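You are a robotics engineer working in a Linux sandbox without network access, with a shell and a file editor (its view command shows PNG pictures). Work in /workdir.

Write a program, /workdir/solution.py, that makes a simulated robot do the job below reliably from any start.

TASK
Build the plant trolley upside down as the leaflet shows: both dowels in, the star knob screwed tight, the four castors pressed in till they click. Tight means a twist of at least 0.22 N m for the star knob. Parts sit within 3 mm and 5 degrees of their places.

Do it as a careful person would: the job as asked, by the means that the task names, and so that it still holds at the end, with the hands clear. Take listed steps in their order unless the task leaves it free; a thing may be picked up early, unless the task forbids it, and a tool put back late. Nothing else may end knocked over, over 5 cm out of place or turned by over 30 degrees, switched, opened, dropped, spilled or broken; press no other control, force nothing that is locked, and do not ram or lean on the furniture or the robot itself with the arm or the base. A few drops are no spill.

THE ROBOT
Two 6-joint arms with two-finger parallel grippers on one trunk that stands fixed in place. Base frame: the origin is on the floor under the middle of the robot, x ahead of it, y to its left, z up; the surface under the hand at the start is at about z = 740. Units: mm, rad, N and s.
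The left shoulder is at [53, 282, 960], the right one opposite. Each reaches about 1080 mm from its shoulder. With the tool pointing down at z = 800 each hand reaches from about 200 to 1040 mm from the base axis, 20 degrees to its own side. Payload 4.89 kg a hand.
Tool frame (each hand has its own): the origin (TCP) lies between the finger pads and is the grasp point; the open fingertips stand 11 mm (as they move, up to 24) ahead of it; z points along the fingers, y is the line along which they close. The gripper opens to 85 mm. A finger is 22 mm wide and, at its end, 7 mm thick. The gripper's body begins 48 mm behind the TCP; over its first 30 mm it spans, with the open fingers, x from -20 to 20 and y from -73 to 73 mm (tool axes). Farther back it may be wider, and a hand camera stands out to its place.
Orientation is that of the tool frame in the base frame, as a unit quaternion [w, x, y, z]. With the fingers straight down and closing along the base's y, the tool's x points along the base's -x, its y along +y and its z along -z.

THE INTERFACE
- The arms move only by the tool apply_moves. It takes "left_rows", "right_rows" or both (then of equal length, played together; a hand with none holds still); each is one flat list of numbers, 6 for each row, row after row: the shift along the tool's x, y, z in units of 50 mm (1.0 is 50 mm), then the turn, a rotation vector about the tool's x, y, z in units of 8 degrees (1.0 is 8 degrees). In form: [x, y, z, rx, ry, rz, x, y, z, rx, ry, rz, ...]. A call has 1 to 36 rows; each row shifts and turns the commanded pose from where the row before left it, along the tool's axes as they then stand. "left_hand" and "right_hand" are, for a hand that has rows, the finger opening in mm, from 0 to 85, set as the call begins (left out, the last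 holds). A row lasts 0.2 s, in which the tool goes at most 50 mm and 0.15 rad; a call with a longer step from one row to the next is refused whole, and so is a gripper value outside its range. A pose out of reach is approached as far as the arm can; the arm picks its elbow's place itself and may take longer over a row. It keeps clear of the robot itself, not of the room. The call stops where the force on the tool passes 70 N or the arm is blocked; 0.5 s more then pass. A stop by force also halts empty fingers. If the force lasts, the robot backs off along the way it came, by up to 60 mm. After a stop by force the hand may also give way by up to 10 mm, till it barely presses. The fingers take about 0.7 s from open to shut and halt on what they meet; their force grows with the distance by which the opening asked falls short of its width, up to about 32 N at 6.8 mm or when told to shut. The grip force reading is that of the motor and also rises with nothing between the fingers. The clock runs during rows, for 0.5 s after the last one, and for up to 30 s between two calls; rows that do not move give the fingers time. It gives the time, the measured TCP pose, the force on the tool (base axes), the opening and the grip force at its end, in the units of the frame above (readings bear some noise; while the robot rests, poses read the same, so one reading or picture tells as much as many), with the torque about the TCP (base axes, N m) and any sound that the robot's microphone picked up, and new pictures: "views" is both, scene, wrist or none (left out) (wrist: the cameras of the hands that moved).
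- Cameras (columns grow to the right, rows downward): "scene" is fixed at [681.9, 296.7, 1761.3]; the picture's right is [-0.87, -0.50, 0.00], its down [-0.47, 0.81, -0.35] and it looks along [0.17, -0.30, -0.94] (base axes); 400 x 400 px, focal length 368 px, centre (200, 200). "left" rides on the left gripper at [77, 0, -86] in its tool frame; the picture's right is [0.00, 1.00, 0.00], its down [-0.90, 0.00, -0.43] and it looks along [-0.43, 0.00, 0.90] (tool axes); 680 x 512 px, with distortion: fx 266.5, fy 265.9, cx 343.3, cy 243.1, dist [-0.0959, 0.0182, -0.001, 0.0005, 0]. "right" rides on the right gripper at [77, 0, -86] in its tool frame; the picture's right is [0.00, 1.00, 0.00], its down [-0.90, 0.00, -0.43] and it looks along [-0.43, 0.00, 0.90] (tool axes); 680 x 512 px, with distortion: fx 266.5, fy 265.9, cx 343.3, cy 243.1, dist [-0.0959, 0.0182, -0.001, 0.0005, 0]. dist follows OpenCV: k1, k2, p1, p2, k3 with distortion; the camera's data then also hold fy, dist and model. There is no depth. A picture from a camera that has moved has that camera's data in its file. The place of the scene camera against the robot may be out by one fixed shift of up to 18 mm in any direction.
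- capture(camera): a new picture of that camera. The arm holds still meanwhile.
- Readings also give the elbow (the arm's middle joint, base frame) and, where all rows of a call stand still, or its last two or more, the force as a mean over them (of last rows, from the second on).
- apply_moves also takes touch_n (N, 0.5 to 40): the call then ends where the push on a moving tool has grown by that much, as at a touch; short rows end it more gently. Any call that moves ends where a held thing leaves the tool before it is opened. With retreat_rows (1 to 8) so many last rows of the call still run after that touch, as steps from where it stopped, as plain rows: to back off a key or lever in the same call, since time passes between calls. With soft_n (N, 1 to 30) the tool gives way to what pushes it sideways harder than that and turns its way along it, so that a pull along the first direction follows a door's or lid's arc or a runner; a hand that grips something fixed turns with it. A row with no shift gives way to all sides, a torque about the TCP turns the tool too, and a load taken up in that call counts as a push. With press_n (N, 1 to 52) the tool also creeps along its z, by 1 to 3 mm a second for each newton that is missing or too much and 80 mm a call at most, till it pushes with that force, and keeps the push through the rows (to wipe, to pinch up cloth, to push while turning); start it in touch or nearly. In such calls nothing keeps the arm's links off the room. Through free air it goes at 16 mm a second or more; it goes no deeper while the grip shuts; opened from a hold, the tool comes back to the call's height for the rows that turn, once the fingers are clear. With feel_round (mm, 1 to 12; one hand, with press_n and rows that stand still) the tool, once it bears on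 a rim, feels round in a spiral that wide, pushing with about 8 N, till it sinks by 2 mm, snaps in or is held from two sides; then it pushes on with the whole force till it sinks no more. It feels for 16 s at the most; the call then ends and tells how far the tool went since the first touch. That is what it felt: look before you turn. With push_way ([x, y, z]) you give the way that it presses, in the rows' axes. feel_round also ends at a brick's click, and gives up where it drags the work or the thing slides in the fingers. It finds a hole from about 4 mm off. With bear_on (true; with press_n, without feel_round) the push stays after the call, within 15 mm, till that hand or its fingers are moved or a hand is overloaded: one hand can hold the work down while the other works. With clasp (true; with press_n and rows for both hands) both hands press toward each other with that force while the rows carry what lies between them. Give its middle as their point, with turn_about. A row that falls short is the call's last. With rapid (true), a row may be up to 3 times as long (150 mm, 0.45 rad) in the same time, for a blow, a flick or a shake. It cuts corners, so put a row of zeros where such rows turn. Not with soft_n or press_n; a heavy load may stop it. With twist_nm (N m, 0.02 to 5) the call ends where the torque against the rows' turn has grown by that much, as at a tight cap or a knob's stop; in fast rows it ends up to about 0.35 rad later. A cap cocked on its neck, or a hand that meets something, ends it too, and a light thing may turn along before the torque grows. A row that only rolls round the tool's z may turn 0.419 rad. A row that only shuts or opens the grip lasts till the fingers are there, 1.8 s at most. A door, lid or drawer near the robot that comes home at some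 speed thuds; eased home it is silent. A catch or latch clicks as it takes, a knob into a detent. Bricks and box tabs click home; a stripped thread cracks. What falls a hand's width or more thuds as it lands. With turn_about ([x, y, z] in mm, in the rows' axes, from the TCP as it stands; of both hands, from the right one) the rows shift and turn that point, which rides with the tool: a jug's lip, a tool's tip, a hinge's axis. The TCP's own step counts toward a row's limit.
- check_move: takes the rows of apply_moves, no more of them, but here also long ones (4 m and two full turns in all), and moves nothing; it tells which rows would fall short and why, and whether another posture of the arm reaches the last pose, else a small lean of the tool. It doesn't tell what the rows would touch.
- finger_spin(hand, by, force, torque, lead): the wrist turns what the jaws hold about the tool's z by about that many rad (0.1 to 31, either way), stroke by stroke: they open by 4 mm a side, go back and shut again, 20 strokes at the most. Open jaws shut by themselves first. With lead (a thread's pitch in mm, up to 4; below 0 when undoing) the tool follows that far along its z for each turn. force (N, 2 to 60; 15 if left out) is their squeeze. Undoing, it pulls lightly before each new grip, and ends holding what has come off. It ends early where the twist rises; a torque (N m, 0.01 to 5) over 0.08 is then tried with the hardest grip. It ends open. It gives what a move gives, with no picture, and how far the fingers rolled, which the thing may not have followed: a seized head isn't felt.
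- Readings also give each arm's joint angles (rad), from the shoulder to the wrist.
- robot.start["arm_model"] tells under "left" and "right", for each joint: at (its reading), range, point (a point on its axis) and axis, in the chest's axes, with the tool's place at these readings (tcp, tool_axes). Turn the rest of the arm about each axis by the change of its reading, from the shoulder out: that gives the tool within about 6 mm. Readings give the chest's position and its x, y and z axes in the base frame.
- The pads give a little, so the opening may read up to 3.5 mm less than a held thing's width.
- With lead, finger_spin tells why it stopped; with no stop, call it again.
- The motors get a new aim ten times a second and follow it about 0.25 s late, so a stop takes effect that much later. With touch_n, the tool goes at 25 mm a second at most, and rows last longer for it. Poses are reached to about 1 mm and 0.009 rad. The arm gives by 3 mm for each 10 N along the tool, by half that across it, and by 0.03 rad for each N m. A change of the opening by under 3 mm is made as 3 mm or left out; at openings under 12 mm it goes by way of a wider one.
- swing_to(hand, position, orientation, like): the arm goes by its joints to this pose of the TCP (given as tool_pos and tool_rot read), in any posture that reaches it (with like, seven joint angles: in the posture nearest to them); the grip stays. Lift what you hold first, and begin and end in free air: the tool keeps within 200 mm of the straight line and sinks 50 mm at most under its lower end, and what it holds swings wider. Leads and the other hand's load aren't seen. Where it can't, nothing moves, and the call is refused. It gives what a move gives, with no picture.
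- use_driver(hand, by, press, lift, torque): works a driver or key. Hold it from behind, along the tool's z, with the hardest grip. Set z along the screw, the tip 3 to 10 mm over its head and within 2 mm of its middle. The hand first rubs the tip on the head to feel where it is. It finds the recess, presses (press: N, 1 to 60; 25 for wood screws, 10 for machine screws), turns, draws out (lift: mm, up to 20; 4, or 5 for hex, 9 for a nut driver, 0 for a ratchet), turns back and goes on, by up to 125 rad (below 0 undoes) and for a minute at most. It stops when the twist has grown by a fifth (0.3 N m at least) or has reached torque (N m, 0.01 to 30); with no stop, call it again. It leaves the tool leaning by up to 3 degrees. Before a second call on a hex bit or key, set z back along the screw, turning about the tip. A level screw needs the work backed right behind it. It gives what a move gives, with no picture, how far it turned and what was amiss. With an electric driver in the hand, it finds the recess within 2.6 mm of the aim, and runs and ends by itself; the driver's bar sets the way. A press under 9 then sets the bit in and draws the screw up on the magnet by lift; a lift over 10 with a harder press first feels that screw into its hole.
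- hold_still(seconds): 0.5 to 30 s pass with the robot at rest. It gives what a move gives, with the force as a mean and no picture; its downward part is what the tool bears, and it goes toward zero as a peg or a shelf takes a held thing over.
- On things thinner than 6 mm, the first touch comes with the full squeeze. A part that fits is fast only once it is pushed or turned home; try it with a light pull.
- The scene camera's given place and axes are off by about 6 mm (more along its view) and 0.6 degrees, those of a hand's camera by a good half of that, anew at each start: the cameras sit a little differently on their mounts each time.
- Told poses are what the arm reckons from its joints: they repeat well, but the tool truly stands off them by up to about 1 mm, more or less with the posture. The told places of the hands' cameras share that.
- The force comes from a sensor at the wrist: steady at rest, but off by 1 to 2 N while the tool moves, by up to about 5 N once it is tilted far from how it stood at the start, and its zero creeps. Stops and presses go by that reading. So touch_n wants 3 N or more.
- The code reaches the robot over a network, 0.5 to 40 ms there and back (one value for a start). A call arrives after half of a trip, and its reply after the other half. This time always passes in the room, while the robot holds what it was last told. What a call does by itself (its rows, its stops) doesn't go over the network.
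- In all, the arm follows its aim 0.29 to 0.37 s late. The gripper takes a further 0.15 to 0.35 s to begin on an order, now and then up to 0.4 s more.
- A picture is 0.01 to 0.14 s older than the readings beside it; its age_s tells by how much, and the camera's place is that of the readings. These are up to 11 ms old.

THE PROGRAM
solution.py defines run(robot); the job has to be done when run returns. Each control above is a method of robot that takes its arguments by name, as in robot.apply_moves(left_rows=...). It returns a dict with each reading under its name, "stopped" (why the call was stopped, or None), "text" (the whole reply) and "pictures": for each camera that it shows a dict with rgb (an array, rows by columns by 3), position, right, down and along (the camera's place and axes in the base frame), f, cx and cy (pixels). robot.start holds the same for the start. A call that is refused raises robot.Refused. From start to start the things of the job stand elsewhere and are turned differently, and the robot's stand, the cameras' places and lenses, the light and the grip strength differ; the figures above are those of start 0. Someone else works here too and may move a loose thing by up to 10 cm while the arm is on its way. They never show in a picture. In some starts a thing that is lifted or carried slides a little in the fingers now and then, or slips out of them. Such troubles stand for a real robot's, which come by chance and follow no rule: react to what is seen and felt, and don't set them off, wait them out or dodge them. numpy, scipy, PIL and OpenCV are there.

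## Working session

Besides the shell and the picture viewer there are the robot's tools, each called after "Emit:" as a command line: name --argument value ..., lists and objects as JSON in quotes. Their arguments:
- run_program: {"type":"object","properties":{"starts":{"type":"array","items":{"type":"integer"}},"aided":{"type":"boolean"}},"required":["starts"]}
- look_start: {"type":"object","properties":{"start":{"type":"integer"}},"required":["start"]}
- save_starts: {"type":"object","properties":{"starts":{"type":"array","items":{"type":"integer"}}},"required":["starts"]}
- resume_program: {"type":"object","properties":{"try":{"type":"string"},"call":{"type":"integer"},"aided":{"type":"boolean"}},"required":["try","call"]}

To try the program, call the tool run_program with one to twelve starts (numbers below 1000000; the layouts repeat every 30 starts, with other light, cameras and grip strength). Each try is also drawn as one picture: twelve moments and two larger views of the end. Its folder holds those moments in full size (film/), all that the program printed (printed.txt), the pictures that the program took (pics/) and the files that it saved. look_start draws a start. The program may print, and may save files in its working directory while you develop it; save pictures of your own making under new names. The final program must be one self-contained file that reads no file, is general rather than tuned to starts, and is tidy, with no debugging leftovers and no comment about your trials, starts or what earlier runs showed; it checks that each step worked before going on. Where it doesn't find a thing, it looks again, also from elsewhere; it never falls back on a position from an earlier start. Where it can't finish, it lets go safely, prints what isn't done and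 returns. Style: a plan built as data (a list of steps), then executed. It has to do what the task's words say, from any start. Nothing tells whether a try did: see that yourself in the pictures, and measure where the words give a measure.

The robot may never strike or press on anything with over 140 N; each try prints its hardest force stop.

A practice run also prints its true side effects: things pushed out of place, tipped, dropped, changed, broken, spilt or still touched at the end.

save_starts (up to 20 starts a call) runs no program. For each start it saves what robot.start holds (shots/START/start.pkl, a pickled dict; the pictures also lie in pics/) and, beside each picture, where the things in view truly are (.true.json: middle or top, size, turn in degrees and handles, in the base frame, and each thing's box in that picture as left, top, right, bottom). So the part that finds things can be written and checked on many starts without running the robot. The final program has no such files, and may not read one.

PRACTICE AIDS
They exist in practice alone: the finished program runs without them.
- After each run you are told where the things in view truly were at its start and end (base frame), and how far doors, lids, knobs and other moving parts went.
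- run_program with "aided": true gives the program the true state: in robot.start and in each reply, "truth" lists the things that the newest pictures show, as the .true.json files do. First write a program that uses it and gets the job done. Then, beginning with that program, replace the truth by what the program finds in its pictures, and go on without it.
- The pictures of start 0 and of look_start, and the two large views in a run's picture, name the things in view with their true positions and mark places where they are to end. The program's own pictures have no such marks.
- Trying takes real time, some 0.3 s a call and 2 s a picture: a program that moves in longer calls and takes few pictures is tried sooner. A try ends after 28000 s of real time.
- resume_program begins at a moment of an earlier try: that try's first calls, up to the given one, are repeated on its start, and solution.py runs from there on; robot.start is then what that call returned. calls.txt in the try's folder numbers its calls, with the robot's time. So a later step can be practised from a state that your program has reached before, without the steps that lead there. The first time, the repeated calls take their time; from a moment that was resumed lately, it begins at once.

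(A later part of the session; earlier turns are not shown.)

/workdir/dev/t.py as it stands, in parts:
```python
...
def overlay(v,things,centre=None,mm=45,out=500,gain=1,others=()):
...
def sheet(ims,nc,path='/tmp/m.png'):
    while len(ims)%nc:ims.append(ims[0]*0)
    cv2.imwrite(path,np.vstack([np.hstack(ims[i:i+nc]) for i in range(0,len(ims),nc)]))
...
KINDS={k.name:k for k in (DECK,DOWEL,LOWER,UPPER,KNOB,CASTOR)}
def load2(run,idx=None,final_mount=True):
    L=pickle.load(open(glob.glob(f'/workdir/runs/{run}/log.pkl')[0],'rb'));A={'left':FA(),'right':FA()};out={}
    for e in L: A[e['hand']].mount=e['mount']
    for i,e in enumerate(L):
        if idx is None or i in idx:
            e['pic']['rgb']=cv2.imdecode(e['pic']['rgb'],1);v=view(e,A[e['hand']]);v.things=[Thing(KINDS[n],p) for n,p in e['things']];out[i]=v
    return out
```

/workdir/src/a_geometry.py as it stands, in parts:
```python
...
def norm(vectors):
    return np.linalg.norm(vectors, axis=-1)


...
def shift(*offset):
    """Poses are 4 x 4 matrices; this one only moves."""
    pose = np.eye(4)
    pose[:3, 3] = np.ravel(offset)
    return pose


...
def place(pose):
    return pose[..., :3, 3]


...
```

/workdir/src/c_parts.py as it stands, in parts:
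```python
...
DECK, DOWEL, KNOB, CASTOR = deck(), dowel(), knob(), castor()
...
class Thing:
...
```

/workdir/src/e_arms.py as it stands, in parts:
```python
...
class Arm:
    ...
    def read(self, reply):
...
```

```bash
cd /workdir; f=runs/023_start10/printed.txt; head -2 $f; grep -n "PLAN\|^[a-z]" $f | cut -c1-200 | head -24; n=$(grep -n "PLAN star knob" $f | head -1 | cut -d: -f1); sed -n "$((n+7)),$((n+75))p" $f | cut -c1-215
```

```text
  mount left [-0.55, 1.19, 2.38, -0.13, -0.25, -0.2]
  mount right [1.22, 3.67, 4.01, 0.23, 0.11, 0.19]
14:PLAN dowel [840.5 230.5 768. ] left cost 0.01 w 10 slant 0.0 | az -40 lean 35 cam 0.6 spare 245 roll 143 -> [965.5  99.  771.7] az -50 lean 35 cam 0.6 spare 80 roll 141 
25:put in the dowels: the dowel sits 3.8 mm and 0 degrees off its place
26:PLAN dowel [900.5 230.7 768. ] left cost 0.01 w 10 slant 0.0 | az -40 lean 35 cam 0.6 spare 185 roll 143 -> [965.  100.6 773. ] az -50 lean 35 cam 0.6 spare 81 roll 141 
78:put in the dowels: the dowel does not go in
84:PLAN dowel [900.5 230.7 767.9] left cost 0.00 w 10 slant 0.0 | az -40 lean 35 cam 0.6 spare 185 roll 142 -> [965.9  99.  772.6] az -50 lean 35 cam 0.6 spare 80 roll 141 
130:put in the dowels: the dowel does not go in
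136:PLAN dowel [965.6 100.9 769.4] left cost 0.01 w 10 slant 0.0 | az -50 lean 35 cam 0.6 spare 81 roll 141 -> [966.3  98.8 772.7] az -50 lean 35 cam 0.6 spare 80 roll 141 
147:PLAN dowel [900.7 230.6 762.8] left cost 0.22 w 10 slant 0.0 | az -29 lean 35 cam 0.6 spare 193 roll 153 -> [966.8 -21.  773. ] az -45 lean 35 cam 0.6 spare 42 roll 154 
158:put in the dowels: the dowel sits 3.3 mm and 0 degrees off its place
159:PLAN dowel [967.4 -20.8 769.8] left cost 0.00 w 10 slant 0.0 | az -45 lean 35 cam 0.6 spare 42 roll 154 -> [966.6 -21.3 773. ] az -45 lean 35 cam 0.6 spare 42 roll 154 
170:put in the dowels: the dowel sits 3.0 mm and 0 degrees off its place
171:PLAN dowel [966.9 -22.  770. ] left cost 0.00 w 10 slant 0.0 | az -45 lean 35 cam 0.6 spare 42 roll 154 -> [966.6 -21.4 772.9] az -45 lean 35 cam 0.6 spare 42 roll 154 
182:put in the dowels: the dowel sits 3.2 mm and 0 degrees off its place
183:PLAN dowel [967.6 -21.5 769.9] left cost 0.01 w 10 slant 0.0 | az -45 lean 35 cam 0.6 spare 41 roll 154 -> [966.7 -21.4 772.9] az -45 lean 35 cam 0.6 spare 42 roll 154 
194:put in the dowels: the dowel sits 3.0 mm and 0 degrees off its place
195:PLAN dowel [967.  -21.2 769.8] left cost 0.01 w 10 slant 0.0 | az -44 lean 35 cam 0.6 spare 42 roll 155 -> [966.5 -21.4 772.7] az -45 lean 35 cam 0.6 spare 43 roll 154 
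210:put in the dowels: the dowel sits 4.3 mm and 0 degrees off its place
211:PLAN dowel [964.1 -18.4 771.2] left cost 0.00 w 10 slant 0.0 | az -44 lean 35 cam 0.6 spare 46 roll 154 -> [966.8 -21.3 772.9] az -44 lean 35 cam 0.6 spare 42 roll 154 
225:done: put in the dowels
226:PLAN lower batten [935.5 302.7 774.4] left cost 0.73 w 40 slant -12 | az -12 lean 40 cam 0.6 spare 227 roll 168 -> [963.8  41.  778.7] az -89 lean 40 cam 0.6 spare 9 roll 94 
237:done: lay the lower batten over stud and dowels
238:PLAN upper batten [935.3 388.6 774.7] left cost 0.59 w 40 slant 18 | az 18 lean 40 cam 0.6 spare 223 roll -170 -> [963.8  41.6 779.1] az 0 lean 40 cam 0.6 spare 110 roll -165 
249:done: lay the upper batten across it
250:PLAN star knob [ 850.4 -130.8  770.2] left cost 0.60 w 35.5 slant 0.0 | az -60 lean 45 cam 0.7 spare 101 roll 149 -> [964.3  41.4 804.9] az -27 lean 45 cam 0.7 spare 99 roll 169 
  [462 900s] l touch_n=6 p[955.5  45.1 821.9] e[ 0.2 -0.4  1.1] er[-0.3  0.   0.1] F[ 0.5 -0.9  1.5] gap 35.5 spare 100 roll 169  
  [463 903s] l  p[963.7  50.6 821.8] e[-0.1 -0.   4.1] er[-0.2  0.1  0.2] F[ 2.5 -0.9  4.9] gap 35.5 spare 9 roll 100  
  [464 905s] l  p[963.4  50.7 821.8] e[-0.5  0.1  0.1] er[-0.2  0.1  0.2] F[ 6.7 -0.9 -2.3] gap 35.5 spare 10 roll 100  
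  [465 906s] l  p[964.2  49.9 823.3] e[ 0.3 -0.7 -2.4] er[ 0.1 -0.2  0.2] F[ 0.9 -0.1 -9. ] gap 35.5 spare 9 roll 100  
  [466 907s] l  p[963.8  49.8 821.6] e[-0.1 -0.8 -0.1] er[-0.2  0.1  0.2] F[ 3.5 -1.1 -1.9] gap 35.5 spare 9 roll 100  
  [538 1227s] l jaws=0 twist_nm=0.45 p[960.1  49.5 814.6] e[0. 0. 0.] er[-0.  0.  0.] F[ 2.  -1.  -0.9] gap 35.5 spare 64 roll 132 stopped in row 11 (left hand): the torque grew by the amount asked; th 
  [539 1228s] l  p[960.5  49.5 814.6] e[ 0.3 -0.4  0.3] er[-0.3  0.1  1.8] F[ 0.9 -1.6  0.1] gap 35.5 spare 62 roll 131  
  [540 1230s] l  p[961.2  50.  814.4] e[ 0.5 -0.   0.2] er[-0.3  0.2  2.1] F[-3.9  1.4  0.1] gap 35.5 spare 57 roll 127  
  [541 1231s] l  p[961.6  50.2 814.6] e[ 0.3 -0.   0.3] er[-0.1  0.3  2.2] F[-8.4  3.1 -0.6] gap 35.5 spare 50 roll 123  
  [542 1232s] l  p[962.1  50.3 814.6] e[ 0.3 -0.1  0.3] er[-0.   0.3  2.6] F[ 5.1 -2.7 -1.9] gap 35.9 spare 45 roll 120  
  [543 1234s] l  p[962.7  50.6 814.4] e[0.4 0.2 0.2] er[0.1 0.2 2.6] F[ 1.3 -1.9 -1.8] gap 35.9 spare 38 roll 116  
  [544 1235s] l  p[962.7  50.7 814.4] e[0.6 0.3 0.2] er[0.  0.2 1.6] F[ 9.6 -4.  -1.9] gap 35.9 spare 38 roll 116  
  v100 located star knob at [965.2  40.6 804.2] yaw -73.9 tilt 0.0 sup 0.89 | err [0.2 0.6 0. ] true yaw -14.0 tilt 0
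done: screw the star knob tight
PLAN castor [ 845.1 -227.1  802.3] left cost 0.80 w 23 slant 0.0 | az -90 lean 57 cam 0.8 spare 19 roll 124 -> [1074.5   40.5  819. ] az -35 lean 57 cam 0.8 spare 9 roll 164 
  [551 1248s] l jaws=85 p[ 848.6 -153.7  870.7] e[ 3.5 -2.6  0.2] er[ 0.1 -0.1  1.3] F[ 1.8 -1.1 -1.2] gap 85.0 spare 51 roll 120  
  [553 1250s] l jaws=85 p[ 850.6 -213.1  850.9] e[ 5.5 -2.   0.3] er[ 0.1 -0.1  1.3] F[ 1.5 -0.6 -2. ] gap 85.0 spare 18 roll 126  
  v102 located castor at [ 845.3 -225.4  803.6] yaw -89.6 tilt 0.0 sup 0.73 | err [0.3 0.8 0.5] true yaw -90.0 tilt 0
  [555 1253s] l jaws=43 p[ 850.5 -211.7  839.1] e[ 5.3 -2.3  0.3] er[ 0.  -0.   0.9] F[ 0.7 -1.2 -1.6] gap 43.3 spare 18 roll 125  
  [560 1261s] l jaws=0 p[ 845.8 -209.2  807.3] e[0.6 0.2 0.4] er[ 0.  -0.  -0.2] F[ 1.4 -1.4 -0.5] gap 22.6 spare 19 roll 124  
  v103 hold d[-3.2  0.2  0.6  0.   4.1  0.1] castor at [1037.9   66.7  856.6] yaw -35.3 tilt 4.2 sup 0.64 | err [-0.2  0.4  2.3] true yaw -35.0 tilt 1
  v103 work d[ 0.9 -2.7  0.1] upper batten at [964.4  38.  779.1] yaw -1.9 tilt 0.0 sup 0.55 | err [-0.6 -1.   0.1] true yaw -3.0 tilt 0
  v104 hold d[ 0.1 -0.1  0.2  0.   0.   0. ] castor at [1077.1   34.   839.7] yaw -37.2 tilt 0.1 sup 0.60 | err [-0.7  0.4  1.6] true yaw -37.0 tilt 3
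  v104 work d[ 0.   0.7 -0. ] upper batten at [964.5  38.7 779.1] yaw -2.2 tilt 0.0 sup 0.53 | err [-0.5 -0.3  0.1] true yaw -3.0 tilt 0
  [570 1275s] l touch_n=6 p[1063.8   43.9  842.4] e[0. 0. 0.] er[-0.  0. -0.] F[ 0.7 -1.  -0.6] gap 22.6 spare 3 roll 162 stopped in row 4 (left hand): the force on the tool changed by as much 
  [571 1292s] l press_n=8 p[1064.8   40.5  842.1] e[ 1.  -3.4 -0.3] er[ 0.1 -0.1  1.9] F[3.  0.2 6.2] gap 22.6 spare 2 roll 163  
  [572 1294s] l  p[1056.3   42.6  849.4] e[-1.  -0.7 -4.4] er[-0.1  0.7 -0.2] F[ 0.6 -1.4 -2. ] gap 22.6 spare 11 roll 163  
  [573 1296s] l jaws=None p[1027.1   70.   861.4] e[-0.6 -0.7 -4.4] er[-0.2  0.6 -0. ] F[-0.5 -1.3 -1.8] gap 22.6 spare 47 roll 161  
  v105 hold d[ 0.1 -0.1  0.2  0.   0.1 -0. ] castor at [1039.1   60.8  854.6] yaw -37.2 tilt 0.6 sup 0.60 | err [0.2 1.1 2.5] true yaw -37.0 tilt 3 <<<<
  v105 work d[0.4 0.4 0.1] upper batten at [964.9  39.1 779.2] yaw -2.5 tilt 0.0 sup 0.68 | err [-0.1  0.1  0.2] true yaw -3.0 tilt 0
  [575 1298s] l jaws=None p[1059.3   44.6  856.3] e[-0.7 -0.3 -4.6] er[-0.3  0.6  0. ] F[-0.4 -1.6 -1.8] gap 22.6 spare 7 roll 162  
  [576 1299s] l  p[1062.4   42.9  842.4] e[-1.3 -0.5 -4.6] er[-0.3  0.6  0. ] F[-0.1 -1.6 -1.6] gap 22.6 spare 3 roll 162  
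  v106 hold d[ 0.1  0.   0.  -0.  -0.  -0. ] castor at [1074.4   33.6  835.6] yaw -37.5 tilt 0.7 sup 0.62 | err [-0.5  0.9  1.6] true yaw -38.0 tilt 3
  v106 work d[ 0.   0.4 -0. ] upper batten at [964.9  39.5 779.2] yaw -2.7 tilt 0.0 sup 0.54 | err [-0.1  0.5  0.2] true yaw -3.0 tilt 0
  [578 1301s] l  p[1062.4   42.9  842.3] e[-1.4 -0.7 -2.6] er[-0.4  0.5  0.1] F[-0.8 -1.3  1.6] gap 22.6 spare 3 roll 162  
  [579 1302s] l  p[1064.5   43.6  842.9] e[ 0.7  0.  -2. ] er[ 0.4  0.2 -0.4] F[ 0.4 -1.2 -1.9] gap 22.6 spare 1 roll 161  
  [581 1305s] l touch_n=6 p[1063.2   44.1  842.4] e[0. 0. 0.] er[-0.  0. -0.] F[ 0.8 -1.1 -0.7] gap 22.6 spare 3 roll 161 stopped in row 5 (left hand): the force on the tool changed by as much 
  [582 1322s] l press_n=8 p[1060.1   42.3  842.1] e[-3.1 -1.8 -0.3] er[-0.2 -0.6  0.6] F[ 3.4 -3.9  6.2] gap 22.6 spare 6 roll 162  
  [583 1324s] l  p[1059.8   43.2  849.1] e[-0.3  0.9 -4.8] er[ 0.4  0.6 -0.4] F[ 0.7 -1.9 -2. ] gap 22.6 spare 6 roll 161  
  [584 1326s] l jaws=None p[1028.5   72.2  861.9] e[ 0.4  1.1 -4. ] er[ 0.3  0.3 -0.4] F[ 0.6 -0.5 -1.1] gap 22.6 spare 45 roll 160  
  v107 hold d[-0.1  0.   0.2  0.   0.  -0. ] castor at [1040.5   62.8  854.9] yaw -38.0 tilt 0.4 sup 0.63 | err [-0.3  0.2  1.9] true yaw -38.0 tilt 3
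  v107 work d[ 0.1  0.2 -0. ] upper batten at [965.   39.7 779.2] yaw -2.8 tilt 0.0 sup 0.72 | err [-0.   0.7  0.2] true yaw -3.0 tilt 0
  [586 1328s] l jaws=None p[1059.6   46.2  856. ] e[-0.4  1.1 -5. ] er[ 0.3  0.5 -0.4] F[ 0.6 -1.1 -2.3] gap 22.6 spare 7 roll 161  
  [587 1329s] l  p[1062.8   44.5  842.4] e[-0.9  0.8 -4.6] er[ 0.3  0.5 -0.4] F[-0.3 -1.1 -1.1] gap 22.6 spare 2 roll 161  
  v108 hold d[ 0.  -0.1  0.2  0.   0.  -0. ] castor at [1075.    35.1  835.3] yaw -38.2 tilt 0.6 sup 0.63 | err [0.1 0.5 1.2] true yaw -38.0 tilt 4
  v108 work d[ 0.   0.1 -0. ] upper batten at [965.   39.8 779.2] yaw -2.9 tilt 0.0 sup 0.54 | err [-0.   0.8  0.2] true yaw -3.0 tilt 0
  [589 1331s] l  p[1062.8   44.5  842.3] e[-0.7  0.9 -2.8] er[ 0.3  0.5 -0.3] F[-0.7 -0.8  1.9] gap 22.6 spare 2 roll 161  
  [590 1332s] l  p[1063.8   44.   843.1] e[ 0.2  0.4 -2. ] er[ 0.1  0.1 -0.2] F[ 0.4 -1.  -1.8] gap 22.6 spare 2 roll 161  
  [592 1335s] l touch_n=6 p[1064.2   43.5  842.3] e[0. 0. 0.] er[ 0. -0. -0.] F[ 0.3 -2.1  0.5] gap 22.6 spare 2 roll 161 stopped in row 4 (left hand): the force on the tool changed by as much 
  [593 1352s] l press_n=8 p[1064.9   41.4  842.1] e[ 0.7 -2.1 -0.2] er[-0.  -0.6  2.1] F[ 3.3 -0.1  5.1] gap 22.6 spare 2 roll 163  
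  [594 1354s] l  p[1056.3   43.2  849.1] e[-1.1 -1.1 -5.1] er[-0.1  0.7 -0.2] F[-0.1 -1.3 -2. ] gap 22.6 spare 11 roll 163  
  [595 1356s] l jaws=None p[1027.3   70.4  862.1] e[-0.8 -0.9 -4. ] er[-0.1  0.7 -0.1] F[ 0.4 -1.6 -2.2] gap 22.6 spare 46 roll 160  
  v109 hold d[ 0.1  0.1  0.2 -0.   0.  -0. ] castor at [1039.6   60.7  855.1] yaw -38.0 tilt 0.7 sup 0.61 | err [-0.3  0.1  2. ] true yaw -38.0 tilt 4
  v109 work d[ 0.1  0.2 -0. ] upper batten at [965.1  40.  779.1] yaw -3.1 tilt 0.0 sup 0.65 | err [0.1 1.  0.1] true yaw -3.0 tilt 0
  [597 1358s] l jaws=None p[1054.6   45.4  855.8] e[-1.4 -1.1 -5.3] er[-0.2  0.8  0.1] F[ 0.1 -0.8 -1.6] gap 22.6 spare 11 roll 161  
  [598 1359s] l  p[1062.    42.8  842.2] e[-1.5 -0.9 -4.9] er[-0.2  0.8  0.1] F[-0.2 -1.  -1. ] gap 22.6 spare 3 roll 161  
  v110 hold d[ 0.1  0.1  0.  -0.  -0.   0. ] castor at [1074.3   33.   835.2] yaw -38.0 tilt 0.7 sup 0.62 | err [0.3 0.3 1.1] true yaw -38.0 tilt 4
  v110 work d[-0.  -0.3  0. ] upper batten at [965.   39.7 779.1] yaw -2.8 tilt 0.0 sup 0.57 | err [0.  0.7 0.1] true yaw -3.0 tilt 0
  [600 1361s] l  p[1062.    42.8  842.1] e[-1.5 -1.2 -2.9] er[-0.1  0.6 -0.2] F[-0.6 -1.3  1.9] gap 22.6 spare 3 roll 161  
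  [603 1365s] l touch_n=6 p[1063.7   44.1  842.2] e[0. 0. 0.] er[ 0.  0. -0.] F[ 0.4 -1.7  0.7] gap 22.6 spare 2 roll 161 stopped in row 4 (left hand): the force on the tool changed by as much 
  [604 1382s] l press_n=8 p[1060.4   43.   842. ] e[-3.3 -1.1 -0.2] er[-0.3 -0.6  1.5] F[ 3.5 -4.8  5.3] gap 22.6 spare 7 roll 162  
  [605 1384s] l  p[1059.5   44.   849.7] e[-0.8  1.  -4.3] er[0.3 0.6 0.1] F[ 0.  -0.9 -2.3] gap 22.6 spare 8 roll 162  
press in the castors: the castor does not go in
  [606 1385s] l  p[1059.7   44.3  874.9] e[ 0.2  0.3 -4.8] er[0.6 0.7 0.3] F[ 0.5 -1.1 -2.3] gap 22.6 spare 8 roll 162  
  [607 1389s] l jaws=None p[ 846.1 -209.4  826.3] e[ 0.2  0.3 -4.2] er[0.6 0.4 0.4] F[ 1.4 -0.4 -1.7] gap 22.6 spare 18 roll 122  
  v111 hold d[-0.4 -0.2 -0.5  0.  -0.  -0.1] castor at [ 846.2 -224.5  819.2] yaw -89.5 tilt 0.8 sup 0.60 | err [0.1 0.9 2.2] true yaw -89.0 tilt 4
  [609 1390s] l  p[ 846.3 -210.4  826. ] e[ 0.6 -0.1 -4.5] er[0.6 0.6 0.6] F[ 1.7 -0.5 -1.6] gap 22.6 spare 17 roll 123  
  [612 1394s] l touch_n=4 p[ 846.3 -209.6  826. ] e[0. 0. 0.] er[ 0. -0. -0.] F[ 1.8 -0.7 -0.4] gap 22.6 spare 17 roll 121 stopped in row 4 (left hand): the force on the tool changed by as much 
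PLAN castor [ 846.3 -224.8  819.1] left cost 0.81 w 23 slant 0.0 | az -90 lean 57 cam 0.8 spare 19 roll 123 -> [1075.9   34.2  819.2] az -33 lean 57 cam 0.8 spare 7 roll 166 
```

```bash
cd /workdir; sed -n '14,25p' runs/023_start10/printed.txt | cut -c1-170; cat > dev/q.py <<'EOF'
exec(open('/workdir/dev/t.py').read())
V=load2('023_start10',[13,14,17,18,103,104,187,188]);ims=[]
for i,v in V.items():
    v.arm.mount=v.e['mount']
    if v.e['load']:
        n,h=v.e['load'];t=Thing(KINDS[n],v.hand.pose@h);ims.append(overlay(v,[t],t.at,40,360))
    else:
        c=[x['centre'] for x in v.e['truth'] if 'dowel' in x['name']];c=min(c,key=lambda c:norm(c-place(v.hand.pose)));t=Thing(DOWEL,shift(c));print(i,c)
        ims.append(overlay(v,[t],t.at,20,360))
sheet(ims,4)
EOF
rm -f /tmp/m.png; python dev/q.py
```

```text
PLAN dowel [840.5 230.5 768. ] left cost 0.01 w 10 slant 0.0 | az -40 lean 35 cam 0.6 spare 245 roll 143 -> [965.5  99.  771.7] az -50 lean 35 cam 0.6 spare 80 roll 141 
  v14 located dowel at [839.9 229.9 767.7] yaw -39.6 tilt 1.7 sup 0.73 | err [-0.1 -0.1 -0.3] true yaw -90.0 tilt 0
  [38 112s] l jaws=0 p[833.8 235.4 794.9] e[-0.2 -0.2  0.2] er[ 0.1 -0.3 -0. ] F[-0.1  0.5 -1.1] gap 10.1 spare 246 roll 143  
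  v15 hold d[ 0.2  0.   0.2 -0.   0.  -0. ] dowel at [936.  133.6 807.1] yaw -49.9 tilt 0.4 sup 0.69 | err [-0.  -0.4  0.1] true yaw -99.0 tilt 2
  v15 work d[-0.1  1.2  1.3] deck at [965.3  40.3 770.1] yaw 90.0 tilt 0.1 sup 0.87 | err [0.3 0.3 0.1] true yaw -90.0 tilt 0
  v16 hold d[-0.1 -0.1 -0.1  0.  -0.   0. ] dowel at [964.6 100.5 789.4] yaw -49.9 tilt 0.4 sup 0.60 | err [ 0.6  0.5 -0.6] true yaw -97.0 tilt 1
  v16 work d[-0.3  0.3  0.1] deck at [965.1  40.6 770.1] yaw 90.1 tilt 0.1 sup 0.86 | err [0.1 0.6 0.1] true yaw -90.0 tilt 0
  [47 125s] l touch_n=6 p[960.1 106.6 800.1] e[ 0.3 -0.1  1.7] er[-0.2  0.1 -0.1] F[ 0.  -1.7  4.1] gap 9.8 spare 81 roll 141  
  [48 126s] l  p[960.1 106.7 800. ] e[0.3 0.  5.9] er[-0.3 -0.1 -0. ] F[-1.3 -1.6 10.7] gap 9.8 spare 82 roll 141  
  [49 128s] l  p[960.3 106.8 800. ] e[0.5 0.1 7.5] er[-0.4 -0.2 -0. ] F[-1.2 -1.9 11.5] gap 9.8 spare 82 roll 141  
  v18 located dowel at [965.6 100.9 769.4] yaw -49.7 tilt 0.0 sup 0.73 | err [ 0.6  0.9 -3.6] true yaw -96.0 tilt 0 <<<<
put in the dowels: the dowel sits 3.8 mm and 0 degrees off its place
13 [840.0, 230.0, 768.0]
14 [840.0, 230.0, 768.0]
17 [965.0, 100.0, 773.0]
18 [965.0, 100.0, 773.0]
```

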